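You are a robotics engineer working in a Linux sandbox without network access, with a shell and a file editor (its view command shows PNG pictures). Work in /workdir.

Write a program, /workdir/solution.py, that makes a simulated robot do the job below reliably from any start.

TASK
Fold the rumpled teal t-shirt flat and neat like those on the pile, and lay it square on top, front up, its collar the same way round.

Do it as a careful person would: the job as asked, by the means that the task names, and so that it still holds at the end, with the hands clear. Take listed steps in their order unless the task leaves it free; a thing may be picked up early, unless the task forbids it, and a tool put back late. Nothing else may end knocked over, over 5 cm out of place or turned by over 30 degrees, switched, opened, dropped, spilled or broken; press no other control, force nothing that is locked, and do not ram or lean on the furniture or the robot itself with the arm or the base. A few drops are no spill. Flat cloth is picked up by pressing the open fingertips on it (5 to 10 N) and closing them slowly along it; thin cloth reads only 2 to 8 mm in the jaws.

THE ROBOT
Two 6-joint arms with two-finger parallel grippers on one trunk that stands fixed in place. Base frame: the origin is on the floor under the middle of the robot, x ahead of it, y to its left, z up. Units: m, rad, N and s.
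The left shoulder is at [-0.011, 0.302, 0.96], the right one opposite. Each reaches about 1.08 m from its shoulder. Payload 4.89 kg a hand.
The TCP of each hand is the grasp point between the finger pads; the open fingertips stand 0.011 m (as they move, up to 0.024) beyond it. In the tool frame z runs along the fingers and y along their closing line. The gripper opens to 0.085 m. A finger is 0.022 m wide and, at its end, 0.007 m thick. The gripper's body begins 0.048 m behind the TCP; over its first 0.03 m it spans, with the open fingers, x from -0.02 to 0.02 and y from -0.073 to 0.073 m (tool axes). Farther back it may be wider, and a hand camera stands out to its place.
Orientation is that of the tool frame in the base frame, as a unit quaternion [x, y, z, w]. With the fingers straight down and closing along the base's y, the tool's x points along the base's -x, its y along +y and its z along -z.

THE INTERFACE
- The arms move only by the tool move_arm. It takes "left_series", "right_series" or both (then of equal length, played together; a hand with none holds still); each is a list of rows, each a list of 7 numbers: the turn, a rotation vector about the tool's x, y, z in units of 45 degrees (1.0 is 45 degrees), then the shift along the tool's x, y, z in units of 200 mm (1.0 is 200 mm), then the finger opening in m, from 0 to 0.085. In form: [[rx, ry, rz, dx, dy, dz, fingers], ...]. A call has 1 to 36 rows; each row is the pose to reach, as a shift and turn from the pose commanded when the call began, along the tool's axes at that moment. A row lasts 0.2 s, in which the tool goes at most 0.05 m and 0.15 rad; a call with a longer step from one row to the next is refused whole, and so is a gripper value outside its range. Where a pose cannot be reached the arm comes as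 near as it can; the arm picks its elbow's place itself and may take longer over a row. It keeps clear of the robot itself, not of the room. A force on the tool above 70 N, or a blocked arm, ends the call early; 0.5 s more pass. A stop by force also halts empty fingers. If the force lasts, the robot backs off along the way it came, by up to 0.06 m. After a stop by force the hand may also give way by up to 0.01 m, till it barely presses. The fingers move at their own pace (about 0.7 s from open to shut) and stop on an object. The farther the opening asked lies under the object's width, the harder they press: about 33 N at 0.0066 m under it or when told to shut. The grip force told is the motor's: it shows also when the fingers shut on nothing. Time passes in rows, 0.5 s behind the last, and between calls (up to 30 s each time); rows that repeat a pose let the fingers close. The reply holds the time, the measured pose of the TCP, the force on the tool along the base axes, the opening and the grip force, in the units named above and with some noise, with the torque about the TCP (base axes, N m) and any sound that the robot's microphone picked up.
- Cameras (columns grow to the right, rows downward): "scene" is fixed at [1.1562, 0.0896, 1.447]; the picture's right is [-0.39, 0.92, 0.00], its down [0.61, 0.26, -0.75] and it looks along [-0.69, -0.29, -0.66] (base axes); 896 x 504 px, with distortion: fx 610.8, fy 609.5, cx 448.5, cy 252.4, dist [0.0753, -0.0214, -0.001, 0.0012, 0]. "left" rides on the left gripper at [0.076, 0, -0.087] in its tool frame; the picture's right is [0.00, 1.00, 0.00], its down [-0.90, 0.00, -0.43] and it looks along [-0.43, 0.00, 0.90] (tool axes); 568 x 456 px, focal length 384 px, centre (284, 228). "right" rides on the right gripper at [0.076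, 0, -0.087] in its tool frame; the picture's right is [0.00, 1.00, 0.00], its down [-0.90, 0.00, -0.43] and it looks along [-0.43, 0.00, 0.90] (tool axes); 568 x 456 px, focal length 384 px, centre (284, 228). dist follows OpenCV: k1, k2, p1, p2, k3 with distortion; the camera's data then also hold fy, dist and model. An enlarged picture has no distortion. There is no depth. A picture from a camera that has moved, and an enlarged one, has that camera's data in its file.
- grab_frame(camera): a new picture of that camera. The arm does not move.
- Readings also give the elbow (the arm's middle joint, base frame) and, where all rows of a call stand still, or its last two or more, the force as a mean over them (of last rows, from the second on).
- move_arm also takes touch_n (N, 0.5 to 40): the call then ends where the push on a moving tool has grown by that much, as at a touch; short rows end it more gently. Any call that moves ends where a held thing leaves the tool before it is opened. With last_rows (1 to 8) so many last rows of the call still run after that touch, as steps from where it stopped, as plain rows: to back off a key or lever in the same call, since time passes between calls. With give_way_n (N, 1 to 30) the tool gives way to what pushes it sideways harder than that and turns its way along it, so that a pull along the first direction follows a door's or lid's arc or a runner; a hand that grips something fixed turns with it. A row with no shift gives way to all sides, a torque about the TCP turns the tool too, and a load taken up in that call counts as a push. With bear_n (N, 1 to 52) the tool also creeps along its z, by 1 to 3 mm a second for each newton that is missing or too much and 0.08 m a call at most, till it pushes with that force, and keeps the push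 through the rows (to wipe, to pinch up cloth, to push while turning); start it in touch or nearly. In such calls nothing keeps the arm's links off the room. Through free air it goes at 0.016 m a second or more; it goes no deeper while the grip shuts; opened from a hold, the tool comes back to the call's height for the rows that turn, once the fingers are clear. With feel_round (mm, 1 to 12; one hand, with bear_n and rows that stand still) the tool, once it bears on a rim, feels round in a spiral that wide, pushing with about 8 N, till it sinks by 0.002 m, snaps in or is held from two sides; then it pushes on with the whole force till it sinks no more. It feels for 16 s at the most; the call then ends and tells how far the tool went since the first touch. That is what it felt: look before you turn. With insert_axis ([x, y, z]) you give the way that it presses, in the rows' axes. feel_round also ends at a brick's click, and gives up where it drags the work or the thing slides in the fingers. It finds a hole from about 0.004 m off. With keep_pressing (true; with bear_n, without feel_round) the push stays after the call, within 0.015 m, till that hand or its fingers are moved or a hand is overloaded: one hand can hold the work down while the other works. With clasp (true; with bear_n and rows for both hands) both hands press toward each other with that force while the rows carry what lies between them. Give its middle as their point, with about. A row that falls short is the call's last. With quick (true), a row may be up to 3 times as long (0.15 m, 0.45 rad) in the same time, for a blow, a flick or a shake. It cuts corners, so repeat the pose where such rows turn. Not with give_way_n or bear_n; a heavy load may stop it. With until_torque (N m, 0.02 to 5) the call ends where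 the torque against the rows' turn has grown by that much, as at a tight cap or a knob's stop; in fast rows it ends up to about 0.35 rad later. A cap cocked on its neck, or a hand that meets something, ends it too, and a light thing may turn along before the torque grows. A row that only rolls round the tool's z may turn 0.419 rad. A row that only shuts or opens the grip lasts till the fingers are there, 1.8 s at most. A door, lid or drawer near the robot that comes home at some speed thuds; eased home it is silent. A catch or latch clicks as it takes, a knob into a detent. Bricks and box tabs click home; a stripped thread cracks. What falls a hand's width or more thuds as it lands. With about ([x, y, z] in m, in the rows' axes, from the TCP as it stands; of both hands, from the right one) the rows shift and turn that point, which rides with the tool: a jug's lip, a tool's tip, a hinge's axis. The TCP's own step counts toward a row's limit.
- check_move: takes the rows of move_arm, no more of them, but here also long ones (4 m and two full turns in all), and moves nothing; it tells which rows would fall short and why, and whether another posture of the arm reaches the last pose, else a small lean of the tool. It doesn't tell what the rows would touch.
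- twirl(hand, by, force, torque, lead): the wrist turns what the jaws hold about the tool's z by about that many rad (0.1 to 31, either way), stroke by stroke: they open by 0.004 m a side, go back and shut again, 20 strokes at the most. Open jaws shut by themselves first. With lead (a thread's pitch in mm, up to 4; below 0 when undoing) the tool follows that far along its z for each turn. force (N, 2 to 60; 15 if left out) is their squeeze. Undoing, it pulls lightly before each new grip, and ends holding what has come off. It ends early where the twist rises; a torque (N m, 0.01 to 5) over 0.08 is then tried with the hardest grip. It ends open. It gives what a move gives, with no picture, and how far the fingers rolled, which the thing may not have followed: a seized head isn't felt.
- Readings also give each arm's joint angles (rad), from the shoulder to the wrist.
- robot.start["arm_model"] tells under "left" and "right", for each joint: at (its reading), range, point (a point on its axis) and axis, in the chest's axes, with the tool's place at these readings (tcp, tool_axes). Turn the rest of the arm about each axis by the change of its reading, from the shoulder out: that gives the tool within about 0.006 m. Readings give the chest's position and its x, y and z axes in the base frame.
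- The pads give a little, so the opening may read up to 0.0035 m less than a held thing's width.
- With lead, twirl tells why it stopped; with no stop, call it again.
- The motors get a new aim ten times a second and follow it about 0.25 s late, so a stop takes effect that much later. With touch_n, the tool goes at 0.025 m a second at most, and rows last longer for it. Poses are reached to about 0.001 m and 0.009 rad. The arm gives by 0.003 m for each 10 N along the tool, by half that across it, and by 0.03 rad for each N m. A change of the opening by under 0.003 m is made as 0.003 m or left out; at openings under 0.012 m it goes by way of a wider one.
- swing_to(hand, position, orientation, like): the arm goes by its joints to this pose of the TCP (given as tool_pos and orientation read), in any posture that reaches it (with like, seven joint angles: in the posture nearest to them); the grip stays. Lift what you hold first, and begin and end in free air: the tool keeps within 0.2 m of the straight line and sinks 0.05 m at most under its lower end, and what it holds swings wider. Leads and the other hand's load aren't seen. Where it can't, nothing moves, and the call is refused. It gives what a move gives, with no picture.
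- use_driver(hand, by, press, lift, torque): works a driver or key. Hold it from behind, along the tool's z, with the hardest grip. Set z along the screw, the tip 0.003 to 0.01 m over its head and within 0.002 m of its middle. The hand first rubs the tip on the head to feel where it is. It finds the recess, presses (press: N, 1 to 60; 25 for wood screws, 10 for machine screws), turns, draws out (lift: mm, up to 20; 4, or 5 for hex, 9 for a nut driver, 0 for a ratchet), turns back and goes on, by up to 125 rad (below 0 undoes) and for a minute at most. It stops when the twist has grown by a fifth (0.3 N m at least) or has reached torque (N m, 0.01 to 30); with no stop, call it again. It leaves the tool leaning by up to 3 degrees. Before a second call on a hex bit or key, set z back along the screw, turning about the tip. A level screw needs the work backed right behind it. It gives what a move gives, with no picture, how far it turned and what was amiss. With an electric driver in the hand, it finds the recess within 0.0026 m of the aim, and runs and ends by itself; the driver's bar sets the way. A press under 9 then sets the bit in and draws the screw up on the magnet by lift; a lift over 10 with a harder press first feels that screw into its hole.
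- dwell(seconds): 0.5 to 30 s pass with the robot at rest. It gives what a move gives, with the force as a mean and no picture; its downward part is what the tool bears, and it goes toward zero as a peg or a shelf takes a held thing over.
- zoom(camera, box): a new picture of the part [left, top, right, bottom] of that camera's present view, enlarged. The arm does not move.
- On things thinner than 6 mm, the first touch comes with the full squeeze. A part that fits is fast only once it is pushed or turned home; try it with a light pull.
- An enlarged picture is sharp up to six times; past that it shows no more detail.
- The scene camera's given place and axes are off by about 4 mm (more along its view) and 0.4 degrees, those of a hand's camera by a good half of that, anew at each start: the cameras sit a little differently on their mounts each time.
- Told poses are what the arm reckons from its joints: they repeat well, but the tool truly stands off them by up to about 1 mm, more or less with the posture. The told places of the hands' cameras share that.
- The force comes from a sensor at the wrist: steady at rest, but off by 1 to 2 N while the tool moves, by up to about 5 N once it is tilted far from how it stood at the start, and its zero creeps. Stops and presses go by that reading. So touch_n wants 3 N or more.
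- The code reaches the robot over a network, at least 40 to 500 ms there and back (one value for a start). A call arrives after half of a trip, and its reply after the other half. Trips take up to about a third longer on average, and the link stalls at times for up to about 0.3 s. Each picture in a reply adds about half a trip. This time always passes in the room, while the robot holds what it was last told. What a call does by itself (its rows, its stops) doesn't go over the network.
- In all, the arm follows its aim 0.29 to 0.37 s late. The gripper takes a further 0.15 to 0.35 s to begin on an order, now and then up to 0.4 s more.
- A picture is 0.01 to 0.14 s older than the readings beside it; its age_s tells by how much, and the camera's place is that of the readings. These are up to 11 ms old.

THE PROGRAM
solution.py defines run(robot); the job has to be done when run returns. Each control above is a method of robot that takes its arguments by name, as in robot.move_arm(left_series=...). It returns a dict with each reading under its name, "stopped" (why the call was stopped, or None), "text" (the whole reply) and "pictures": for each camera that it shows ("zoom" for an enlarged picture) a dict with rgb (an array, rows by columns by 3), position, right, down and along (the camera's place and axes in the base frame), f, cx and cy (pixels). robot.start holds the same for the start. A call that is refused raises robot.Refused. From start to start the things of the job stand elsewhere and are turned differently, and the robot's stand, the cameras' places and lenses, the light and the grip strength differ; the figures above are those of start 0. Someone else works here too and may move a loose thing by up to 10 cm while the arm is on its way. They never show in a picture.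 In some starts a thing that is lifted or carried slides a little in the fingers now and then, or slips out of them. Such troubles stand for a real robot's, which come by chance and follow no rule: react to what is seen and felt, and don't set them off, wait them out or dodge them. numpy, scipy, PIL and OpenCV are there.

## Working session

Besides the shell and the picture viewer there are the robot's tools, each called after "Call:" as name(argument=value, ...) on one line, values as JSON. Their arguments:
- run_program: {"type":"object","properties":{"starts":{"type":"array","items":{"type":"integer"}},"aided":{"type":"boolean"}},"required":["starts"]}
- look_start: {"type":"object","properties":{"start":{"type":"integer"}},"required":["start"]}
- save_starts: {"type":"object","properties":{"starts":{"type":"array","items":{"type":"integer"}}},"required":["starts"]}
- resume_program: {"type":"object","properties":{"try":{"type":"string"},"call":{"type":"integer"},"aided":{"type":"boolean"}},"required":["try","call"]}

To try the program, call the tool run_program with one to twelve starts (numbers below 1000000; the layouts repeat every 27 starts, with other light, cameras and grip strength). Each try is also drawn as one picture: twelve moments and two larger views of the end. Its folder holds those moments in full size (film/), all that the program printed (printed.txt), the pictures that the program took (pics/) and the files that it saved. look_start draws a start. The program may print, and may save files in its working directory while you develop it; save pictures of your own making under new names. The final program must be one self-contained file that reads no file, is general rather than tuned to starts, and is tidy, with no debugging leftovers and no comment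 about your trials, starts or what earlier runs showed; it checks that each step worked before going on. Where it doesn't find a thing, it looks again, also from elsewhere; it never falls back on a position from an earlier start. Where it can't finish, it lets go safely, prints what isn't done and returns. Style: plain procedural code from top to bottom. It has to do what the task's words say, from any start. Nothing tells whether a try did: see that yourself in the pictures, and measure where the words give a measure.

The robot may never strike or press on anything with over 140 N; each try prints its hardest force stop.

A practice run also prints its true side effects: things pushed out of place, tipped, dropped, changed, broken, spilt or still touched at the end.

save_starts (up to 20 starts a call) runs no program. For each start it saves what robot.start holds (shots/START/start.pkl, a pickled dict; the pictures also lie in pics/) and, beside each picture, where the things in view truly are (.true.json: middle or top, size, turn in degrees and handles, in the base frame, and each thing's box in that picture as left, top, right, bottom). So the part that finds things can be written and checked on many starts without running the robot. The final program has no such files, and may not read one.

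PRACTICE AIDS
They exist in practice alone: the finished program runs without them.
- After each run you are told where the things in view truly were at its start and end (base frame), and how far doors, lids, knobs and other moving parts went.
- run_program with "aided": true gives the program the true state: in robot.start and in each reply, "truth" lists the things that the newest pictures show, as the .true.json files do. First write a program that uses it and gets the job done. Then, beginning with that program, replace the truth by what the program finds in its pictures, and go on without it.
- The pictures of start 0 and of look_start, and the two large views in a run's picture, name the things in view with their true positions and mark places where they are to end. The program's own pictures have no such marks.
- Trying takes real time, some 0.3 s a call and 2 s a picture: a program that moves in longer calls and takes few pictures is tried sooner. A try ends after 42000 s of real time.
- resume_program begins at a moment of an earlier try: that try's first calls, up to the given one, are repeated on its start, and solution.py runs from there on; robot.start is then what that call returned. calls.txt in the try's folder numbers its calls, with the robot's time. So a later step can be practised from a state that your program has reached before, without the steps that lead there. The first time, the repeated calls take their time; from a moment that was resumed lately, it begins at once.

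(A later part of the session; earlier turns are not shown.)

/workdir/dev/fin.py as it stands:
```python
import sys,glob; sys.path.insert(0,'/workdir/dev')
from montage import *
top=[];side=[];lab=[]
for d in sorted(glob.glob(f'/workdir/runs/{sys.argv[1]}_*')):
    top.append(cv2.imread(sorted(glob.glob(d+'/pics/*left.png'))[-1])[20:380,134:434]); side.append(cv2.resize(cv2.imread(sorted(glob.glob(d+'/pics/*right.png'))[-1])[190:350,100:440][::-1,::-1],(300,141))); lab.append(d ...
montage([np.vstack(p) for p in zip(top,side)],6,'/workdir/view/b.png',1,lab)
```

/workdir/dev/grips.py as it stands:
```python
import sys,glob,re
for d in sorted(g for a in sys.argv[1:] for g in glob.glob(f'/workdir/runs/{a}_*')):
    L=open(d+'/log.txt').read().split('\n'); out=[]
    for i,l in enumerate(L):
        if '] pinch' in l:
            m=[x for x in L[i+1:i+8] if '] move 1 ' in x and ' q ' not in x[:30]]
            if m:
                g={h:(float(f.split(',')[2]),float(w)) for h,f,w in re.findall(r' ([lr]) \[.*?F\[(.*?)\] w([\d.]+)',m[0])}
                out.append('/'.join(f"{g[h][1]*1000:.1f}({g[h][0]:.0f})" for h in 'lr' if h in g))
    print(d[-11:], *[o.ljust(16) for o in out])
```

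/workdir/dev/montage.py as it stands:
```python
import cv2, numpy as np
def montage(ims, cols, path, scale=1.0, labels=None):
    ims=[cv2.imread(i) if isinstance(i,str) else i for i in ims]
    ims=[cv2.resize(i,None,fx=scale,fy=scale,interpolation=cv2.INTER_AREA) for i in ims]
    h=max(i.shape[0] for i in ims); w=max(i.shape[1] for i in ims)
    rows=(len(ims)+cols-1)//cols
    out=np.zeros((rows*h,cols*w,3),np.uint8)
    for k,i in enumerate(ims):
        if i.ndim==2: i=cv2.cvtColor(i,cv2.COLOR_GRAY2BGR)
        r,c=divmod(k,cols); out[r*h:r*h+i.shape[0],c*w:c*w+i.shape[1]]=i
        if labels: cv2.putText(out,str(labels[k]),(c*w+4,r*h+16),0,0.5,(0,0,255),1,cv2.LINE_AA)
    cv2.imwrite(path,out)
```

Call:
run_program(starts=[7,10,2,0,9,4], aided=true)

```text
start 7: the program crashed; ended at 130 s after 72 calls; force stops 0; side effects: none; picture: runs/034_start7/film.png
truly, at the start (base frame, m): rumpled teal t-shirt middle [0.403, -0.271, 0.783], its own corners (two of the hem, then the upper outer ends) [[0.284, -0.215, 0.745], [0.43, -0.27, 0.747], [0.273, -0.34, 0.742], [0.352, -0.183, 0.741]], the middle of its top edge [0.516, -0.357, 0.746], 14% lying open
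truly, at the end (base frame, m): rumpled teal t-shirt middle [0.655, -0.266, 0.753], its own corners (two of the hem, then the upper outer ends) [[0.583, -0.398, 0.753], [0.656, -0.425, 0.749], [0.584, -0.332, 0.745], [0.686, -0.295, 0.763]], the middle of its top edge [0.651, -0.433, 0.742], 27% lying open; folded teal t-shirt middle [0.413, 0.486, 0.769], turned -89.0 degrees
Traceback (most recent call last):
  File "solution.py", line 987, in run
    elif steps[stage](robot, shirt):
         ~~~~~~~~~~~~^^^^^^^^^^^^^^
  File "solution.py", line 918, in stack
    shift = min(shift_needed(half), PILE['side'] - shirt['outline'][:, 1].max() - 0.08)
                ~~~~~~~~~~~~^^^^^^
  File "solution.py", line 899, in shift_needed
    now, fault = choose_leans({hand: (*aim, np.zeros(2)) for hand, aim in waypoint.items()}, now)
                 ~~~~~~~~~~~~^^^^^^^^^^^^^^^^^^^^^^^^^^^^^^^^^^^^^^^^^^^^^^^^^^^^^^^^^^^^^^^^^^^^
  File "solution.py", line 134, in choose_leans
    for hand, (tip, yaw, liked) in aims.items():
              ^^^^^^^^^^^^^^^^^
ValueError: too many values to unpack (expected 3)

start 10: the program crashed; ended at 138 s after 75 calls; force stops 0; side effects: none; picture: runs/034_start10/film.png
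truly, at the start (base frame, m): rumpled teal t-shirt middle [0.716, -0.304, 0.783], its own corners (two of the hem, then the upper outer ends) [[0.584, -0.313, 0.745], [0.739, -0.289, 0.747], [0.636, -0.427, 0.742], [0.628, -0.251, 0.741]], the middle of its top edge [0.857, -0.324, 0.746], 14% lying open
truly, at the end (base frame, m): rumpled teal t-shirt middle [0.738, -0.3, 0.752], its own corners (two of the hem, then the upper outer ends) [[0.723, -0.462, 0.745], [0.737, -0.47, 0.757], [0.667, -0.355, 0.752], [0.798, -0.354, 0.754]], the middle of its top edge [0.723, -0.465, 0.742], 26% lying open; folded teal t-shirt middle [0.713, 0.436, 0.769], turned -89.0 degrees
Traceback (most recent call last):
  File "solution.py", line 987, in run
    elif steps[stage](robot, shirt):
         ~~~~~~~~~~~~^^^^^^^^^^^^^^
  File "solution.py", line 918, in stack
    shift = min(shift_needed(half), PILE['side'] - shirt['outline'][:, 1].max() - 0.08)
                ~~~~~~~~~~~~^^^^^^
  File "solution.py", line 899, in shift_needed
    now, fault = choose_leans({hand: (*aim, np.zeros(2)) for hand, aim in waypoint.items()}, now)
                 ~~~~~~~~~~~~^^^^^^^^^^^^^^^^^^^^^^^^^^^^^^^^^^^^^^^^^^^^^^^^^^^^^^^^^^^^^^^^^^^^
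  File "solution.py", line 134, in choose_leans
    for hand, (tip, yaw, liked) in aims.items():
              ^^^^^^^^^^^^^^^^^
ValueError: too many values to unpack (expected 3)

start 2: the program crashed; ended at 139 s after 72 calls; force stops 0; side effects: none; picture: runs/034_start2/film.png
truly, at the start (base frame, m): rumpled teal t-shirt middle [0.654, -0.162, 0.783], its own corners (two of the hem, then the upper outer ends) [[0.523, -0.179, 0.745], [0.676, -0.146, 0.747], [0.582, -0.289, 0.742], [0.563, -0.115, 0.741]], the middle of its top edge [0.796, -0.173, 0.746], 14% lying open
truly, at the end (base frame, m): rumpled teal t-shirt middle [0.744, -0.276, 0.753], its own corners (two of the hem, then the upper outer ends) [[0.654, -0.409, 0.748], [0.764, -0.458, 0.763], [0.659, -0.327, 0.745], [0.81, -0.327, 0.758]], the middle of its top edge [0.746, -0.436, 0.742], 25% lying open; folded teal t-shirt middle [0.664, 0.486, 0.769], turned -89.0 degrees
Traceback (most recent call last):
  File "solution.py", line 987, in run
    elif steps[stage](robot, shirt):
         ~~~~~~~~~~~~^^^^^^^^^^^^^^
  File "solution.py", line 918, in stack
    shift = min(shift_needed(half), PILE['side'] - shirt['outline'][:, 1].max() - 0.08)
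                ~~~~~~~~~~~~^^^^^^
  File "solution.py", line 899, in shift_needed
    now, fault = choose_leans({hand: (*aim, np.zeros(2)) for hand, aim in waypoint.items()}, now)
                 ~~~~~~~~~~~~^^^^^^^^^^^^^^^^^^^^^^^^^^^^^^^^^^^^^^^^^^^^^^^^^^^^^^^^^^^^^^^^^^^^
  File "solution.py", line 134, in choose_leans
    for hand, (tip, yaw, liked) in aims.items():
              ^^^^^^^^^^^^^^^^^
ValueError: too many values to unpack (expected 3)

start 0: the program crashed; ended at 147 s after 72 calls; force stops 0; side effects: none; picture: runs/034_start0/film.png
truly, at the start (base frame, m): rumpled teal t-shirt middle [0.845, -0.211, 0.783], its own corners (two of the hem, then the upper outer ends) [[0.723, -0.163, 0.745], [0.872, -0.208, 0.747], [0.72, -0.288, 0.742], [0.789, -0.126, 0.741]], the middle of its top edge [0.964, -0.29, 0.746], 14% lying open
truly, at the end (base frame, m): rumpled teal t-shirt middle [0.756, -0.28, 0.755], its own corners (two of the hem, then the upper outer ends) [[0.743, -0.441, 0.745], [0.823, -0.436, 0.778], [0.684, -0.336, 0.745], [0.773, -0.337, 0.761]], the middle of its top edge [0.76, -0.444, 0.742], 25% lying open
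Traceback (most recent call last):
  File "solution.py", line 987, in run
    elif steps[stage](robot, shirt):
         ~~~~~~~~~~~~^^^^^^^^^^^^^^
  File "solution.py", line 918, in stack
    shift = min(shift_needed(half), PILE['side'] - shirt['outline'][:, 1].max() - 0.08)
                ~~~~~~~~~~~~^^^^^^
  File "solution.py", line 899, in shift_needed
    now, fault = choose_leans({hand: (*aim, np.zeros(2)) for hand, aim in waypoint.items()}, now)
                 ~~~~~~~~~~~~^^^^^^^^^^^^^^^^^^^^^^^^^^^^^^^^^^^^^^^^^^^^^^^^^^^^^^^^^^^^^^^^^^^^
  File "solution.py", line 134, in choose_leans
    for hand, (tip, yaw, liked) in aims.items():
              ^^^^^^^^^^^^^^^^^
ValueError: too many values to unpack (expected 3)

start 9: the program crashed; ended at 138 s after 72 calls; force stops 0; side effects: none; picture: runs/034_start9/film.png
truly, at the start (base frame, m): rumpled teal t-shirt middle [0.541, -0.276, 0.783], its own corners (two of the hem, then the upper outer ends) [[0.414, -0.24, 0.745], [0.568, -0.271, 0.747], [0.424, -0.365, 0.742], [0.477, -0.197, 0.741]], the middle of its top edge [0.667, -0.343, 0.746], 14% lying open
truly, at the end (base frame, m): rumpled teal t-shirt middle [0.707, -0.268, 0.752], its own corners (two of the hem, then the upper outer ends) [[0.672, -0.419, 0.744], [0.745, -0.417, 0.753], [0.639, -0.336, 0.748], [0.753, -0.323, 0.76]], the middle of its top edge [0.702, -0.438, 0.742], 27% lying open; folded teal t-shirt middle [0.513, 0.486, 0.769], turned -89.0 degrees
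Traceback (most recent call last):
  File "solution.py", line 987, in run
    elif steps[stage](robot, shirt):
         ~~~~~~~~~~~~^^^^^^^^^^^^^^
  File "solution.py", line 918, in stack
    shift = min(shift_needed(half), PILE['side'] - shirt['outline'][:, 1].max() - 0.08)
                ~~~~~~~~~~~~^^^^^^
  File "solution.py", line 899, in shift_needed
    now, fault = choose_leans({hand: (*aim, np.zeros(2)) for hand, aim in waypoint.items()}, now)
                 ~~~~~~~~~~~~^^^^^^^^^^^^^^^^^^^^^^^^^^^^^^^^^^^^^^^^^^^^^^^^^^^^^^^^^^^^^^^^^^^^
  File "solution.py", line 134, in choose_leans
    for hand, (tip, yaw, liked) in aims.items():
              ^^^^^^^^^^^^^^^^^
ValueError: too many values to unpack (expected 3)

start 4: the program crashed; ended at 123 s after 72 calls; force stops 0; side effects: none; picture: runs/034_start4/film.png
truly, at the start (base frame, m): rumpled teal t-shirt middle [0.655, -0.273, 0.783], its own corners (two of the hem, then the upper outer ends) [[0.524, -0.257, 0.745], [0.681, -0.264, 0.747], [0.553, -0.379, 0.742], [0.579, -0.204, 0.741]], the middle of its top edge [0.79, -0.32, 0.746], 14% lying open
truly, at the end (base frame, m): rumpled teal t-shirt middle [0.742, -0.27, 0.753], its own corners (two of the hem, then the upper outer ends) [[0.725, -0.43, 0.745], [0.784, -0.426, 0.744], [0.672, -0.31, 0.752], [0.806, -0.304, 0.76]], the middle of its top edge [0.737, -0.437, 0.742], 25% lying open; folded teal t-shirt middle [0.614, 0.486, 0.769], turned -89.0 degrees
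Traceback (most recent call last):
  File "solution.py", line 987, in run
    elif steps[stage](robot, shirt):
         ~~~~~~~~~~~~^^^^^^^^^^^^^^
  File "solution.py", line 918, in stack
    shift = min(shift_needed(half), PILE['side'] - shirt['outline'][:, 1].max() - 0.08)
                ~~~~~~~~~~~~^^^^^^
  File "solution.py", line 899, in shift_needed
    now, fault = choose_leans({hand: (*aim, np.zeros(2)) for hand, aim in waypoint.items()}, now)
                 ~~~~~~~~~~~~^^^^^^^^^^^^^^^^^^^^^^^^^^^^^^^^^^^^^^^^^^^^^^^^^^^^^^^^^^^^^^^^^^^^
  File "solution.py", line 134, in choose_leans
    for hand, (tip, yaw, liked) in aims.items():
              ^^^^^^^^^^^^^^^^^
ValueError: too many values to unpack (expected 3)
```

```bash
cd /workdir; dev/sum 034 'variant|SHORT|TROUB|MISF|strain|room|far edge|strip|packet|shift|stacked|back \[|tucked|hang'; python3 dev/grips.py 034; python3 dev/fin.py 034
```

```text
--- 034_start0
0.0] variant 8 1799010351.4379086
26.8] room {'top': .74, 'wall': -.596, 'back': 1.29, 'edge': .592} .039
104.4] far edge 1.577 half .124 bulge .013
121.0] strip [.767 -.129] 1.561 [.682 .267] .9 width .25 taper -.03
143.3] packet [.762 -.295] 1.571 [.332 .266] .89
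--- 034_start10
0.0] variant 11 1799010352.054399
25.5] room {'top': .74, 'wall': -.646, 'back': 1.192, 'edge': .494} .0382
103.7] far edge 1.571 half .133 bulge .005
119.1] strip [.741 -.144] 1.543 [.678 .284] .85 width .251 taper -.085
135.2] packet [.736 -.308] 1.534 [.343 .284] .86
--- 034_start2
0.0] variant 10 1799010351.8360045
25.6] room {'top': .74, 'wall': -.594, 'back': 1.128, 'edge': .448} .039
98.5] far edge 1.567 half .124 bulge .007
113.9] strip [.741 -.117] 1.591 [.676 .273] .86 width .245 taper -.071
135.0] packet [.752 -.291] 1.516 [.34 .271] .87
--- 034_start4
0.0] variant 6 1799010350.0292084
20.4] room {'top': .74, 'wall': -.592, 'back': 1.082, 'edge': .396} .0387
89.0] far edge 1.582 half .124 bulge .005
104.2] strip [.75 -.118] 1.557 [.684 .266] .89 width .248 taper -.039
120.2] packet [.746 -.283] 1.518 [.344 .265] .88
--- 034_start7
0.0] variant 9 1799010351.5504167
22.9] room {'top': .74, 'wall': -.592, 'back': .878, 'edge': .196} .0388
92.2] far edge 1.575 half .121 bulge .009
108.2] strip [.658 -.117] 1.571 [.676 .286] .85 width .251 taper -.076
126.9] packet [.655 -.274] 1.556 [.345 .284] .86
--- 034_start9
0.0] variant 7 1799010350.9400716
26.1] room {'top': .74, 'wall': -.592, 'back': .976, 'edge': .298} .0385
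101.4] far edge 1.582 half .12 bulge .016
116.4] strip [.707 -.118] 1.571 [.678 .288] .85 width .253 taper -.094
134.2] packet [.704 -.279] 1.571 [.344 .286] .87
/034_start0 1.9(9)/1.9(7)    3.2(6)/4.5(9)    3.8(8)/4.5(8)    3.2(6)/3.2(8)    6.4(8)/3.5(8)   
034_start10 1.9(8)/0.8(7)    49.6(0)          4.5(6)/4.5(8)    3.5(8)/4.0(6)    3.2(8)/4.8(7)    4.8(8)/6.1(9)   
/034_start2 2.3(9)/3.3(8)    3.3(4)/4.0(7)    4.0(8)/4.0(7)    4.0(8)/2.3(9)    5.9(9)/3.6(7)   
/034_start4 2.3(6)/3.4(10)   4.2(6)/4.2(8)    4.9(10)/4.6(8)   3.0(7)/4.2(8)    4.2(11)/4.9(5)  
/034_start7 2.8(8)/4.8(58)   4.5(5)/3.9(9)    3.9(6)/4.8(20)   3.9(8)/4.5(12)   3.1(9)/3.9(7)   
/034_start9 2.4(7)/2.4(9)    3.3(6)/4.0(6)    4.0(10)/4.0(7)   3.5(8)/3.3(6)    3.3(9)/4.0(3)   
```

```bash
cd /workdir && wc -l src/* dev/devlog.py && cat src/10_head.py src/20_arms.py
```

```text
   29 src/10_head.py
  254 src/20_arms.py
  107 src/30_sight.py
  117 src/40_shapes.py
  142 src/50_room.py
  371 src/60_steps.py
   78 dev/devlog.py
 1098 total
"""Unfold a rumpled t-shirt with two arms, fold it and lay it on the pile."""
import cv2
import numpy as np
from numpy.linalg import norm
from scipy import ndimage
from scipy.spatial.transform import Rotation

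SIDE = {'left': 1, 'right': -1}
OTHER = {'left': 'right', 'right': 'left'}
UP = np.array([0.0, 0.0, 1.0])
QUARTER = np.pi / 2
TIP = 0.022                              # shut fingertips beyond the TCP
CAMERA = np.array([0.076, 0.0, -0.087])  # hand camera in the tool frame
CAMERA_PITCH = 0.445                     # between its view and the fingers
GIVE = 0.0003                            # of the arm, in m for each N
WIDE = 0.085
SLOW, BRISK, FAST = 0.043, 0.07, 0.125    # m in a row

READ = {}   # newest readings
AIMED = {}  # pose last asked of each hand
GRIP = {}   # opening last asked of each hand
ROOM = {}   # table: top, edge (near side), back, wall (right side)
PILE = {}   # middle, facing (toward the collar), length, width, height, side (its right edge), home (its first place)
SQUINT = {}  # by how many pixels each hand camera looks beside its told axis


class Trouble(Exception):
    """A step did not work out."""


# ---------------------------------------------------------------- arms

def pose(hand):
    return np.array(READ[hand + '_tool_pos']), Rotation.from_quat(READ[hand + '_orientation']).as_matrix()


def fingertip(hand):
    p, axes = pose(hand)
    return p + TIP * axes[:, 2]


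def heading(angle):
    return np.stack([np.cos(angle), np.sin(angle)], -1)


def bearing(v):
    return np.arctan2(v[..., 1], v[..., 0])


def wrap(angle, period=2 * np.pi):
    return (angle + period / 2) % period - period / 2


def above(xy, height):
    return np.array([xy[0], xy[1], ROOM['top'] + height])


def arm_base(hand):
    return np.array([0.06, 0.42 * SIDE[hand], 0.0]) + READ['chest position']


def tool_axes(yaw, lean):
    """Axes of a hand turned by yaw whose fingers lean from straight down along the vector lean (rad)."""
    lean = np.atleast_2d(lean)
    tilt = Rotation.from_rotvec(np.stack([lean[:, 1], -lean[:, 0], 0 * lean[:, 0]], -1))
    spin = Rotation.from_rotvec(np.reshape(yaw, (-1, 1)) * UP)
    return tilt.as_matrix() @ spin.as_matrix() * [-1, 1, -1]


def tool_pose(tip, yaw, lean):
    axes = tool_axes(yaw, lean)[0]
    return tip - TIP * axes[:, 2], axes


def lean_of(axes):
    return np.arccos(np.clip(-axes[2, 2], -1, 1)) * heading(bearing(axes[:, 2]))


GIRTH = np.array([0.075, 0.06, 0.06, 0.06, 0.07, 0.06, 0.045, 0.045, 0.045, 0.055, 0.055, 0.055, 0.045, 0.045, 0.035, 0.03])


def skeleton(hand, tip, yaw, lean):
    """Balls of radius GIRTH along the arm for each yaw and lean, and how far (m) each posture is out of bounds."""
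    axes = tool_axes(yaw, lean)
    base, along = arm_base(hand), axes[:, :, 2]
    wrist = tip - (0.242 + TIP) * along
    out = np.maximum(np.hypot(*(wrist - base)[:, :2].T), 0.14)
    swing = bearing(wrist - base) + SIDE[hand] * np.arcsin(0.134 / out)
    ahead = np.column_stack([heading(swing), 0 * swing])
    aside = np.cross(UP, ahead)
    inward = -SIDE[hand] * aside
    link = np.cross(along, aside)
    squareness = norm(link, axis=1)
    knuckle = wrist - 0.1 * link / (squareness[:, None] + 1e-9)
    cuff = knuckle - 0.134 * inward
    span = norm(cuff - base, axis=1)
    rise = np.arctan2(cuff[:, 2] - base[2], ((cuff - base) * ahead).sum(1))
    rise += np.arccos(np.clip((0.425 ** 2 + span ** 2 - 0.392 ** 2) / (0.85 * span), -1, 1))
    upper = 0.425 * (np.cos(rise)[:, None] * ahead + np.sin(rise)[:, None] * UP)
    camera = tip - TIP * along + axes @ CAMERA
    balls = np.stack([base + 0.138 * inward + k * upper for k in np.linspace(0, 1, 5)]
                     + [cuff + k * (base + upper - cuff) for k in np.linspace(1, 0, 5)]
                     + [knuckle, wrist, wrist + 0.08 * along, wrist + 0.16 * along, tip - 0.04 * along, camera], 1)
    lowest = np.minimum.reduce([camera[:, 2] - 0.042, cuff[:, 2] - 0.09,
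                                tip[2] - 0.07 * along[:, 2] - 0.065 * abs(axes[:, 2, 1]) - 0.005])
    roll = np.arctan2((np.cross(link, axes[:, :, 0]) * along).sum(1), -(link * axes[:, :, 0]).sum(1))
    roll = yaw - swing + wrap(roll - yaw + swing)
    excess = [0.1 * (abs(roll) - 2.9), span - 0.806, 0.24 - span, 0.3 - out, 0.3 * (0.45 - squareness), ROOM['top'] - lowest,
              ROOM['wall'] + 0.03 - (balls[:, :, 1] - GIRTH).min(1), (balls[:, :, 0] + GIRTH).max(1) + 0.03 - ROOM['back']]
    return balls, np.maximum(excess, 0).sum(0)


def crowding(balls, other):
    """How far (m) each posture comes inside the margin round the other arm."""
    square = (balls ** 2).sum(-1)[..., None] + (other ** 2).sum(-1) - 2 * balls @ other.T
    gap = np.sqrt(np.maximum(square, 0)) - GIRTH[:, None] - GIRTH
    return np.maximum(0.035 - gap.min((1, 2)), 0)


def square_grid(half, step):
    ticks = np.arange(-half, half + step / 2, step)
    return np.stack(np.meshgrid(ticks, ticks), -1).reshape(-1, 2)


def choose_leans(aims, now):
    """Lean the hands in aims {hand: (tip, yaw, liked lean)} as near to the liked as reach, walls and the other arm allow.

    now holds (tip, yaw, lean) of both hands before; returns the same after, and how far it stays out of bounds.
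    """
    new = {hand: (*aims.get(hand, state)[:2], state[2]) for hand, state in now.items()}
    balls = {hand: skeleton(hand, *state)[0][0] for hand, state in new.items()}
    faults = {}
    for grid in square_grid(1.2, 0.2), square_grid(0.3, 0.075), square_grid(0.06, 0.02):
        for hand, (tip, yaw, liked) in aims.items():
            leans = np.vstack([new[hand][2] + grid, liked])
            mine, fault = skeleton(hand, tip, yaw, leans)
            fault += crowding(mine, balls[OTHER[hand]])
            best = np.argmin(((leans - liked) ** 2).sum(1) + 100 * fault)
            new[hand], balls[hand], faults[hand] = (tip, yaw, leans[best]), mine[best], fault[best]
    return new, max(faults.values())


def stance(hands=SIDE):
    """(fingertip, yaw, lean) of the hands as they were last aimed."""
    states = {}
    for hand in hands:
        (p, axes), joints = AIMED[hand], READ[hand + '_joint angles']
        lean = lean_of(axes)
        about = SIDE[hand] * (joints[6] - joints[0])
        yaw = bearing(tool_axes(0, lean)[0].T @ axes[:, 0] * [1, -1, 1])
        states[hand] = p + TIP * axes[:, 2], about + wrap(yaw - about), lean
    return states


def play(robot, stops, pace=SLOW, settle=0, **options):
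    """Move through stops, each {hand: (fingertip, yaw, lean)}, with the openings in GRIP. Returns why it stopped, or None."""
    now, rows = {hand: AIMED[hand] for hand in stops[0]}, []
    for stop in stops:
        new = {hand: tool_pose(*state) for hand, state in stop.items()}
        shift = {hand: new[hand][0] - now[hand][0] for hand in now}
        twist = {hand: Rotation.from_matrix(now[hand][1].T @ new[hand][1]).as_rotvec() for hand in now}
        count = int(max(max(norm(shift[hand]), norm(twist[hand]) / 3.1) for hand in now) / pace) + 1
        rows += [{hand: (p + k * shift[hand], axes @ Rotation.from_rotvec(k * twist[hand]).as_matrix())
                  for hand, (p, axes) in now.items()} for k in np.arange(1, count + 1) / count]
        now = new
    rows += rows[-1:] * settle
    while rows:
        part, rows = rows[:36], rows[36:]
        series = {}
        for hand in now:
            start, frame = AIMED[hand]
            series[hand + '_series'] = [np.r_[Rotation.from_matrix(frame.T @ row[hand][1]).as_rotvec() / (np.pi / 4),
                                              frame.T @ (row[hand][0] - start) / 0.2, GRIP[hand]].tolist() for row in part]
        READ.update(robot.move_arm(**series, quick=pace > SLOW, **options))
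        AIMED.update(part[-1])
        log_move(series, now, pace > SLOW, options)  #dev
        short = [hand for hand in now if norm(AIMED[hand][0] - pose(hand)[0]) > 0.02]
        AIMED.update({hand: pose(hand) for hand in now if READ['stopped'] or hand in short or hand + ' hand out of reach' in READ['text']})
        if READ['stopped'] or short:
            return READ['stopped'] or 'an arm fell short of its aim'
    return None


def plan(waypoints):
    """Stops for waypoints, each {hand: (fingertip[, yaw[, liked lean]])}, with more stops on the long legs."""
    now = last = stance()
    stops = []
    for waypoint in waypoints:
        aims = {hand: (np.asarray(aim[0], float), aim[1] if len(aim) > 1 else last[hand][1],
                       np.asarray(aim[2] if len(aim) > 2 else (0, 0), float)) for hand, aim in waypoint.items()}
        count = int(max(max(norm(aims[hand][0] - last[hand][0]) / 0.245,
                            abs(aims[hand][1] - last[hand][1]) / 1.15) for hand in aims)) + 1
        for k in np.arange(1, count + 1) / count:
            now, fault = choose_leans({hand: tuple(a + k * (b - a) for a, b in zip(last[hand], aims[hand])) for hand in aims}, now)
            if fault > 0.004: log('   strained', {h: now[h][0] for h in aims}, round(fault, 3))  #dev
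            stops.append({hand: now[hand] for hand in aims})
        last = aims
    return stops


def carry(robot, *waypoints, **options):
    stopped = play(robot, plan(waypoints), **options)
    if stopped:
        raise Trouble(stopped)


def set_fingers(robot, hands, opening):
    GRIP.update(dict.fromkeys(hands, opening))
    play(robot, [stance(hands)])


def viewpoint(eye, pitch, yaw=0.0):
    """The aim that puts a hand's camera at eye, looking pitch ahead of straight down."""
    lean = (pitch - CAMERA_PITCH) * heading(yaw)
    return eye + tool_axes(yaw, lean)[0] @ (TIP * UP - CAMERA), yaw, lean


def raise_hands(hands, height):
    """A waypoint that takes those of the hands that are lower straight up to this height over the table."""
    return {hand: (np.r_[tip[:2], max(tip[2], ROOM['top'] + height)], yaw, lean)
            for hand, (tip, yaw, lean) in stance(hands).items()}


def park(robot, hand):
    carry(robot, raise_hands([hand], 0.15), {hand: (above([0.5, 0.1 + 0.42 * SIDE[hand]], 0.35), 0)}, pace=FAST)


def pinch_aims(spots):
    """Aims for spots {hand: (xy, yaw)}. The hands tilt only about their closing line, so both fingertips bear alike."""
    turns, tilts = (square_grid(0.72, 0.06) * [1.25, 1]).T
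    options, balls = {}, {hand: skeleton(hand, *state)[0][0] for hand, state in stance().items()}
    for hand, (xy, yaw) in spots.items():
        leans = tilts[:, None] * heading(yaw + turns)
        options[hand] = leans, *skeleton(hand, above(xy, 0.005), yaw + turns, leans)
        balls[hand] = options[hand][1][np.argmin(tilts ** 2 + turns ** 2 + 100 * options[hand][2])]
    aims, faults = {}, {}
    for hand in 3 * sorted(spots, reverse=True):
        leans, mine, fault = options[hand]
        fault = fault + crowding(mine, balls[OTHER[hand]])
        best = np.argmin(tilts ** 2 + turns ** 2 + 100 * fault)
        tip = above(spots[hand][0], 0.002 + 0.009 * abs(np.sin(tilts[best])))
        aims[hand], balls[hand], faults[hand] = (tip, spots[hand][1] + turns[best], leans[best]), mine[best], fault[best]
    return aims, max(faults.values())


def pinch(robot, cloth, spots, opening=0.04, least=0.0012):
    """Press the open fingertips on a patch of cloth at spots {hand: (xy, yaw)} and shut them.

    A hand that then holds less than least opens again and tries deeper in the cloth.
    """
    for attempt in range(3):
        aims, fault = pinch_aims(spots)
        log('pinch', *[np.r_[s[0], s[1], aims[h][1]] for h, s in spots.items()], round(fault, 3))  #dev
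        if fault > 0.02:
            raise Trouble('the cloth lies out of reach')

        def over(rise):
            return {hand: (tip + rise * UP, yaw, lean) for hand, (tip, yaw, lean) in aims.items()}

        if attempt:
            set_fingers(robot, aims, opening)
        GRIP.update(dict.fromkeys(aims, opening))
        approach = [] if attempt else plan([over(0.13)]) + [over(0.045)]
        stopped = play(robot, approach + [over(rise) for rise in (0.015, 0.004, 0)], FAST)
        if stopped:
            raise Trouble(stopped)
        GRIP.update(dict.fromkeys(aims, 0.0))
        ease = {hand: np.clip(GIVE * (READ[hand + '_force'][2] - 6 - 2 * attempt), -0.002, 0.006) for hand in aims}
        play(robot, [{hand: over(ease[hand])[hand] for hand in aims}])
        if any(READ[hand + '_gripper_width'] > 0.009 for hand in aims):
            set_fingers(robot, aims, 0.0)
        spots = {hand: (xy + 0.005 * heading(bearing(cloth['middle'] - xy)), yaw)
                 for hand, (xy, yaw) in spots.items() if READ[hand + '_gripper_width'] < least}
        if not spots:
            return
        opening += 0.01
    if not all(holding(hand) for hand in spots):
        raise Trouble('the pinch missed the cloth')


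def holding(hand):
    return GRIP[hand] == 0 and READ[hand + '_gripper_width'] > 0.0008
```

```bash
cd /workdir && cat src/60_steps.py
```

```text
# ---------------------------------------------------------------- spreading the shirt

def line_hold(left, right):
    """Pinch spots for two points that are to be held apart: the fingers close across the line between them."""
    angle = bearing(left - right)
    return {'left': (left, angle - np.pi), 'right': (right, angle)}


def abreast(x, y, span, height):
    return {hand: (above([x, y + side * span / 2], height), -side * QUARTER) for hand, side in SIDE.items()}


def lane():
    """The y round which the shirt is laid: clear of the wall and the pile, and in reach of both hands."""
    return min(max(ROOM['wall'] + 0.46, -0.16), PILE['side'] - 0.39)


def far_line(drop):
    """The x up to which cloth that hangs this low is drawn onto the table."""
    return min(max(ROOM['edge'], 0.25) + drop + 0.04, ROOM['back'] - 0.09, 1.055)


def hang(robot, y, span, drop):
    """Lift the held cloth until it hangs free, at the place from which it is drawn out."""
    x = max(far_line(drop) - drop - 0.08, 0.27)
    here = (fingertip('left') + fingertip('right')) / 2
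    apart = norm(fingertip('left') - fingertip('right'))
    carry(robot, raise_hands(SIDE, 0.025), raise_hands(SIDE, 0.09),
          abreast(0.6 * here[0] + 0.4 * x, (here[1] + y) / 2, min(span, (apart + span) / 2), 0.65 * drop),
          abreast(x + 0.03, y, span, drop), abreast(x, y, span, drop + 0.03), pace=BRISK, settle=1)


def lay_out(robot, y, span, drop):
    """Draw the hanging cloth out over the table, away from the robot, and let it go."""
    start, end = fingertip('left')[0], far_line(drop)
    low = 0.014 + 0.08 * max(end - 0.92, 0)
    carry(robot, abreast(start + 0.05, y, span, drop - 0.07), abreast(end - 0.25, y, span, 0.21),
          abreast(end - 0.06, y, span, 0.05), abreast(end, y, span, low))
    set_fingers(robot, SIDE, 0.035)


def tension():
    return (READ['right_force'][1] - READ['left_force'][1]) / 2


def open_by_ends(robot, shirt, spots):
    """Lift the shirt by two ends, draw them apart until it is taut and lay it out."""
    pinch(robot, shirt, spots)
    apart = norm(spots['left'][0] - spots['right'][0])
    spans = [span for span in (0.42, 0.51, 0.6, 0.66, 0.69, 0.72) if span > min(apart - 0.03, 0.7)]
    hang(robot, lane(), spans[0], 0.56)
    x, span = fingertip('left')[0], spans[0]
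    for wider in spans[1:]:
        if tension() > 2.5:
            break
        span = wider
        carry(robot, abreast(x, lane(), span, 0.55))
    lay_out(robot, lane(), span - 0.02 * (tension() > 4), 0.48)


def open_heap(robot, heap):
    """Take the heap by the largest end that sticks out toward the robot and by the next one to it."""
    for _ in range(3):
        eye = above([max(heap['outline'][:, 0].min() - 0.06, 0.3), heap['middle'][1]], 0.4)
        view = develop(glance(robot, {'right': viewpoint(eye, 0.35)})['right'], 'right')
        found = patches([view], ROOM['top'] + 0.008, PILE['side'] - 0.02)
        if not found:
            raise Trouble('the shirt has moved')
        moved = abs(found[0]['outline'][:, 0].min() - heap['outline'][:, 0].min()) + abs(found[0]['middle'][1] - heap['middle'][1])
        heap = found[0]
        if moved < 0.06:
            break
    save_map([view], heap)  #dev
    ends = [end for end in loose_ends(heap) if end[0][0] < heap['outline'][:, 0].min() + 0.12]
    others = [end for end in ends if abs(end[0][1] - ends[0][0][1]) > 0.07]
    if not others:
        return False
    pair = sorted([ends[0], min(others, key=lambda end: norm(end[0] - ends[0][0]))], key=lambda end: -end[0][1])
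    open_by_ends(robot, heap, {hand: (tip - min(0.36 * length, 0.014) * heading(angle), wrap(angle, np.pi) - SIDE[hand] * QUARTER)
                               for hand, (tip, angle, length) in zip(SIDE, pair)})
    return True


def draw_out(robot, shirt, tip):
    """Hang the shirt from one point and trail it to the left. The corner farthest from that point ends up on the right."""
    x, first, last = max(ROOM['edge'] + 0.18, 0.5), ROOM['wall'] + 0.09, PILE['side'] - 0.06

    def at(y, height):
        return {'right': (above([x, y], height), 0)}

    park(robot, 'left')
    pinch(robot, shirt, {'right': (inward(shirt, tip, 0.012), 0)})
    carry(robot, raise_hands(['right'], 0.03), raise_hands(['right'], 0.15), at(first + 0.2, 0.55), at(first, 0.82), pace=BRISK, settle=3)
    carry(robot, at(first + 0.03, 0.7), at(last - 0.4, 0.33), at(last - 0.1, 0.06), at(last, 0.015), pace=BRISK)
    set_fingers(robot, ['right'], 0.04)
    park(robot, 'right')


def open_by_side(robot, shirt, collar, side):
    """Lift the shirt by the shoulder and the hem corner of one side and lay it out flat. Returns whether both showed."""
    angle = collar[1]
    shoulder = edge_point(shirt, place(collar, (0.13, 0.17 * side)), angle + side * 2.68, 0.14)
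    corner = farthest(shirt, angle + side * np.pi / 4, place(collar, HEM_CORNER * [1, side]), 0.16)
    length = norm(corner - place(collar, COLLAR_TIP * [1, side]))
    log('   side', side, round(length, 3), local(collar, corner), local(collar, shoulder))  #dev
    if not (0.57 < length < 0.74 and norm(local(collar, corner) - HEM_CORNER * [1, side]) < 0.15
            and norm(local(collar, shoulder) - SHOULDER * [1, side]) < 0.05):
        return False
    pinch(robot, shirt, line_hold(inward(shirt, corner, 0.018), inward(shirt, shoulder, 0.016)))
    hang(robot, lane() + 0.03, 0.588, 0.56)
    lay_out(robot, lane() + 0.03, 0.588, 0.56)
    return True


def spread(robot, shirt, notes):
    """One move toward a shirt that lies flat and front up with its collar to the right. Returns whether it does already."""
    flat = near_half(shirt)
    if flat and shows_print(shirt):
        return True
    trailed, notes['trailed'] = notes['trailed'], 0
    collar, misfit = fit(shirt, dots(NECK * MIRROR, NECK), np.arange(-np.pi, np.pi, 0.1))
    log('   collar', collar[0], round(collar[1], 2), round(misfit, 4))  #dev
    if flat or (misfit < 0.0045 and shirt['area'] > 0.14 and covers(shirt, place(collar, (0.1, 0)))):
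        collar = (flat[1][0], flat[0][1]) if flat else collar
        if np.sin(collar[1]) > 0 and any(open_by_side(robot, shirt, collar, side) for side in (1, -1)):
            return False
        trailed = int(np.sin(collar[1]) < 0)
    elif not notes['touched']:
        notes['touched'] = True
        if open_heap(robot, shirt):
            return False
    left, right = farthest(shirt, QUARTER), farthest(shirt, -QUARTER)
    if trailed >= 2 and left[1] - right[1] > 0.66:
        open_by_ends(robot, shirt, line_hold(inward(shirt, left, 0.014), inward(shirt, right, 0.014)))
    else:
        draw_out(robot, shirt, right)
        notes['trailed'] = trailed + 1
    return False


# ---------------------------------------------------------------- folding

TAPER = 0.02


def strip_width():
    """How wide the shirt is folded: under the pile's width, since its side folds fill out when it is carried."""
    return PILE['size'][1] - 0.02


def turn_over(robot, shirt):
    """Lift the spread shirt along its near fold line and lay it face down; that side falls onto its back."""
    body, collar = near_half(shirt)
    half = strip_width() / 2
    side = max(local(body, edge_point(shirt, place(body, (u, 0)), body[1] + QUARTER))[1] for u in (0.54, 0.58, 0.62))
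    hem = edge_point(shirt, place(body, (0.5, side - HEM_CORNER[1] + half - 0.003 - 0.31 * TAPER)), body[1])
    shoulder = edge_point(shirt, place(collar, (0.15, half + 0.005 + 0.31 * TAPER)), collar[1] + np.pi)
    spots = line_hold(hem - 0.02 * heading(body[1]), shoulder + 0.018 * heading(collar[1]))
    pinch(robot, shirt, spots, opening=0.05, least=0.0027)
    span = norm(fingertip('left') - fingertip('right')) + max(0.636 - norm(hem - shoulder), 0) + 0.006
    hang(robot, lane() + 0.018, span, 0.5)
    lay_out(robot, lane() + 0.018, span, 0.5)


def swing_over(robot, line, height, lead_in=(), stroke=0.0):
    """Carry the held points in an arc over a line (a frame) and let go. A stroke onward lays the pinched tips flat."""
    start = lead_in[-1] if lead_in else stance()
    spots = {hand: local(line, aim[0][:2]) for hand, aim in start.items()}

    def at(turn, beyond=0.0):
        return {hand: (above(place(line, (u, v * np.cos(turn) - np.sign(v) * beyond)),
                             0.005 + 0.75 * abs(v) * np.sin(turn) + height * min(turn, 1)),) for hand, (u, v) in spots.items()}

    carry(robot, *lead_in, *[at(turn) for turn in np.linspace(0, np.pi, 8)[1:]])
    set_fingers(robot, SIDE, 0.035)
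    if stroke:
        play(robot, plan([at(np.pi, stroke)]))


def fold_near_side(robot, shirt):
    """Fold the near side and its sleeve onto the back, having drawn the shirt close enough for the next fold."""
    flat = near_half(shirt)
    if not flat or shows_print(shirt):
        return False
    body, collar = flat
    far = edge_line(shirt, body, np.linspace(0.07, 0.6, 12), -1)
    half = local(far, collar[0])[1] - 0.35 * TAPER
    bulge = -local(far, shirt['outline'])[:, 1].min()
    log('   far edge', round(far[1], 3), 'half', round(half, 3), 'bulge', round(bulge, 3))  #dev
    if abs(half - strip_width() / 2) > 0.025 or abs(far[1] - body[1] - TAPER) > 0.09 or bulge > 0.025:
        return False
    width = strip_width() + 0.022 + np.clip(half - strip_width() / 2, -0.003, 0.003)
    line = place(far, (0, width + 0.7 * TAPER)), far[1] - 0.012 - 2 * TAPER
    corner = farthest(shirt, body[1] + np.pi / 4, place(body, HEM_CORNER))
    on_table = {**shirt, 'outline': shirt['outline'][shirt['outline'][:, 0] > ROOM['edge'] + 0.02]}
    sleeve = farthest(on_table, body[1] + QUARTER + 0.4, place(collar, SLEEVE_TIP), 0.12)
    pinch(robot, shirt, {'left': (inward(shirt, corner, 0.018), -QUARTER), 'right': (inward(shirt, sleeve, 0.018), QUARTER)})
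    pull = max(place(line, (0.33, 0))[0] - max(0.61, ROOM['edge'] + 0.04), 0)
    lead_in = []
    if pull > 0.02:
        lead_in = [{hand: (above(fingertip(hand) - [way, 0, 0], 0.02),) for hand in SIDE} for way in (0.01, pull + 0.003)]
        line = line[0] - [pull, 0], line[1]
    swing_over(robot, line, 0.014, lead_in, stroke=0.025)
    return True


def fold_in_half(robot, shirt):
    """Fold the hem end of the strip up toward the collar."""
    (middle, angle), size, filled = oblong(shirt, QUARTER)
    stations = np.linspace(-0.27, 0.27, 12)
    near, far = (edge_line(shirt, (middle, angle), stations, side) for side in (1, -1))
    width = norm(near[0] - far[0])
    log('   strip', middle, round(angle, 3), size, round(filled, 2), 'width', round(width, 3), 'taper', round(near[1] - far[1], 3))  #dev
    if abs(size[0] - HEM_CORNER[0]) > 0.05 or abs(width - strip_width()) > 0.022 or size[1] > width + 0.04 + 0.7 * TAPER:
        return False
    axis = (near[0] + far[0]) / 2, (near[1] + far[1]) / 2
    spots = {}
    for hand, side in SIDE.items():
        rim = edge_point(shirt, place(axis, (size[0] / 2 - 0.05, 0)), axis[1] + side * QUARTER)
        hem = edge_point(shirt, place((rim, axis[1]), (-0.05, -0.02 * side)), axis[1])
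        spots[hand] = hem - 0.016 * heading(axis[1]), axis[1] - QUARTER
    pinch(robot, shirt, spots, least=0.003)
    collar_end = local(axis, shirt['outline'])[:, 0].min()
    swing_over(robot, (place(axis, (collar_end + PILE['size'][0] + 0.022, 0)), axis[1] - QUARTER), 0.022, stroke=0.04)
    return True


# ---------------------------------------------------------------- stacking

def across(spot, height, angle, half, tilt=0.0):
    """Both hands, turned by angle, at half to either side of a spot: the right one lies toward angle."""
    return {hand: (above(spot - side * half * heading(angle), height), angle, tilt * heading(angle + QUARTER)) for hand, side in SIDE.items()}


def way_onto_pile(middle, half):
    """Waypoints that set the hanging packet's collar down at the pile's far edge and lay the rest toward the near one."""
    length = PILE['size'][0]
    way = [(length + 0.012, length + 0.045, 0), (length + 0.015, length - 0.02, 0), (0.52 * length, 0.57 * length, 0.2),
           (0.065, 0.08, 0.4), (0.022, 0.022, 0.5), (-0.015, 0.028, 0.5)]
    return [across(middle + (along - length / 2) * heading(PILE['facing']), PILE['height'] + height, PILE['facing'] - QUARTER, half, tilt)
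            for along, height, tilt in way]


def shift_needed(half):
    """How far the pile has to come to the right for both hands to reach all over it with room to spare."""
    for shift in np.arange(0, 0.33, 0.04):
        now, worst = stance(), 0
        for waypoint in way_onto_pile(PILE['middle'] + (shift - 0.05) * heading(PILE['facing'] - QUARTER), half)[::2]:
            now, fault = choose_leans({hand: (*aim, np.zeros(2)) for hand, aim in waypoint.items()}, now)
            worst = max(worst, fault)
        if worst < 0.002:
            break
    return shift


def stack(robot, shirt):
    """Lift the packet by the corners of its fold and lay it on the pile; that turns it front up."""
    (middle, angle), size, filled = oblong(shirt, QUARTER)
    log('   packet', middle, round(angle, 3), size, round(filled, 2))  #dev
    if abs(size - [PILE['size'][0] - 0.01, strip_width() + 0.01 + 0.5 * TAPER]).max() > 0.04 or filled < 0.76:
        return False
    corners = {}
    for hand, side in SIDE.items():
        rim = edge_point(shirt, place((middle, angle), (size[0] / 2 - 0.035, 0)), angle + side * QUARTER)
        corners[hand] = edge_point(shirt, place((rim, angle), (-0.05, -0.018 * side)), angle) - 0.012 * heading(angle)
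    half, fold = norm(corners['left'] - corners['right']) / 2 + 0.001, (corners['left'] + corners['right']) / 2
    measure_pile(robot)
    shift = min(shift_needed(half), PILE['side'] - shirt['outline'][:, 1].max() - 0.08)
    log('   shift', shift)  #dev
    if shift > 0:
        push_pile(robot, -shift - 0.01)
        measure_pile(robot)
    pinch(robot, shirt, {hand: (spot, angle - QUARTER) for hand, spot in corners.items()}, opening=0.05, least=0.003)
    way = way_onto_pile(PILE['middle'], half)
    high = size[0] + PILE['height'] + 0.05
    lift = [across(fold - back * heading(angle), height, angle - QUARTER, half) for back, height in ((0.012, 0.08), (0.12, 0.26), (0.17, 0.38))]
    start, end = fold - 0.17 * heading(angle), (way[0]['left'][0] + way[0]['right'][0])[:2] / 2
    turn = [across(start + k * (end - start), high, angle - QUARTER + k * (PILE['facing'] - angle), half) for k in (0.2, 0.4, 0.6, 0.8)]
    carry(robot, *lift, *turn, way[0], settle=2)
    robot.grab_frame(camera='left'); shoot(robot, 'right'); dev_hang()  #dev
    carry(robot, *way[1:-1])
    set_fingers(robot, SIDE, 0.035)
    carry(robot, way[-1])
    carry(robot, raise_hands(SIDE, 0.16), {'left': (above(fingertip('left'), 0.3), 0), 'right': (above([0.5, -0.2], 0.35), 0)}, pace=FAST)
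    return True


def overhang(patch, side):
    """How far a patch stands out over one side of the pile at the most, and where along it."""
    along, aside = local((PILE['middle'], PILE['facing']), patch['outline']).T
    out = side * aside - PILE['size'][1] / 2
    return out.max(), along[out > out.max() - 0.004].mean()


def tuck_in(robot, side, along, depth=0.012, level=0.007):
    """Nudge what sticks out over one side of the pile back under the top layer, with the fingers just over the pile."""
    def at(out, rise):
        spot = place((PILE['middle'], PILE['facing']), (along, side * (PILE['size'][1] / 2 + 0.01 + out)))
        return {'left': (above(spot, PILE['height'] + rise), PILE['facing'] + side * QUARTER, 0.3 * heading(PILE['facing'] - side * QUARTER))}

    GRIP['left'] = 0.045
    carry(robot, at(0.05, 0.1), at(0.05, 0.01), pace=FAST)
    carry(robot, at(0.042, -0.01), at(0.014, -0.006), at(0.008, level), at(0, level), at(-depth, level), at(-depth, level),
          at(0, level + 0.002), at(0.02, 0.02), at(0.03, 0.09))


def let_go(robot):
    """Lower whatever is still held onto the table and open the hands."""
    held = [hand for hand in SIDE if holding(hand) and fingertip(hand)[2] > ROOM['top'] + 0.14]
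    if held:
        aims = abreast(max(ROOM['edge'] + 0.3, 0.55), lane(), 0.4, 0.1)
        play(robot, plan([raise_hands(SIDE, 0.3), aims]), BRISK)
    set_fingers(robot, SIDE, 0.05)


def run(robot):
    READ.update(robot.start)
    AIMED.update({hand: pose(hand) for hand in SIDE})
    GRIP.update(dict.fromkeys(SIDE, WIDE))
    SQUINT.update(dict.fromkeys(SIDE, np.zeros(2)))
    ROOM.update(top=READ['chest position'][2] - 0.2, wall=-0.6, back=MAP_X[-1])
    stage, notes = 0, {'touched': False, 'trailed': 0}
    globals()['TAPER'] = [0.02, 0.04][variant('t2') % 2]  #dev
    stage, notes = dev_resume(robot, stage, notes)  #dev
    if not PILE:  #dev
        survey(robot)
        measure_pile(robot)
    steps = [None, fold_near_side, fold_in_half, stack]
    for attempt in range(DEV_ROUNDS):
        dev_checkpoint(stage, notes)  #dev
        try:
            shirt = look_at_shirt(robot, [0.004, 0.005, 0.008, 0.011][stage])
            if stage == 0:
                if spread(robot, shirt, notes):
                    turn_over(robot, shirt)
                    stage = 1
            elif steps[stage](robot, shirt):
                stage += 1
            else:
                log('MISFIT at stage', stage)  #dev
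                if DEV_STOP: return  #dev
                stage = 0
        except Trouble as trouble:
            log('TROUBLE', trouble)  #dev
            if DEV_STOP: return  #dev
            let_go(robot)
        if stage == 4:
            break
    dev_checkpoint(stage, notes)  #dev
    if stage == 4:
        patch = look_at_pile(robot, PILE['height'] + 0.01)
        log('   stacked', *oblong(patch, PILE['facing'])[1:], profile(patch))  #dev
        dev_final(robot); park(robot, 'right')  #dev
        depth = 0.022  #dev
        for _ in range(2):
            bulges = {side: overhang(patch, side) for side in (1, -1)}
            log('   bulges', bulges, depth)  #dev
            if max(out for out, along in bulges.values()) < 0.007:
                break
            for side, (out, along) in bulges.items():
                if out >= 0.007:
                    tuck_in(robot, side, along, depth)
            patch = look_at_pile(robot, PILE['height'] + 0.01)
            log('   tucked', *oblong(patch, PILE['facing'])[1:], profile(patch))  #dev
        back = local((PILE['middle'], PILE['facing']), PILE['home'])[1]
        if back > 0.015:
            push_pile(robot, back)
            patch = look_at_pile(robot, PILE['height'] + 0.01)
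            log('   back', oblong(patch, PILE['facing'])[0][0])  #dev
        dev_final(robot)  #dev
```

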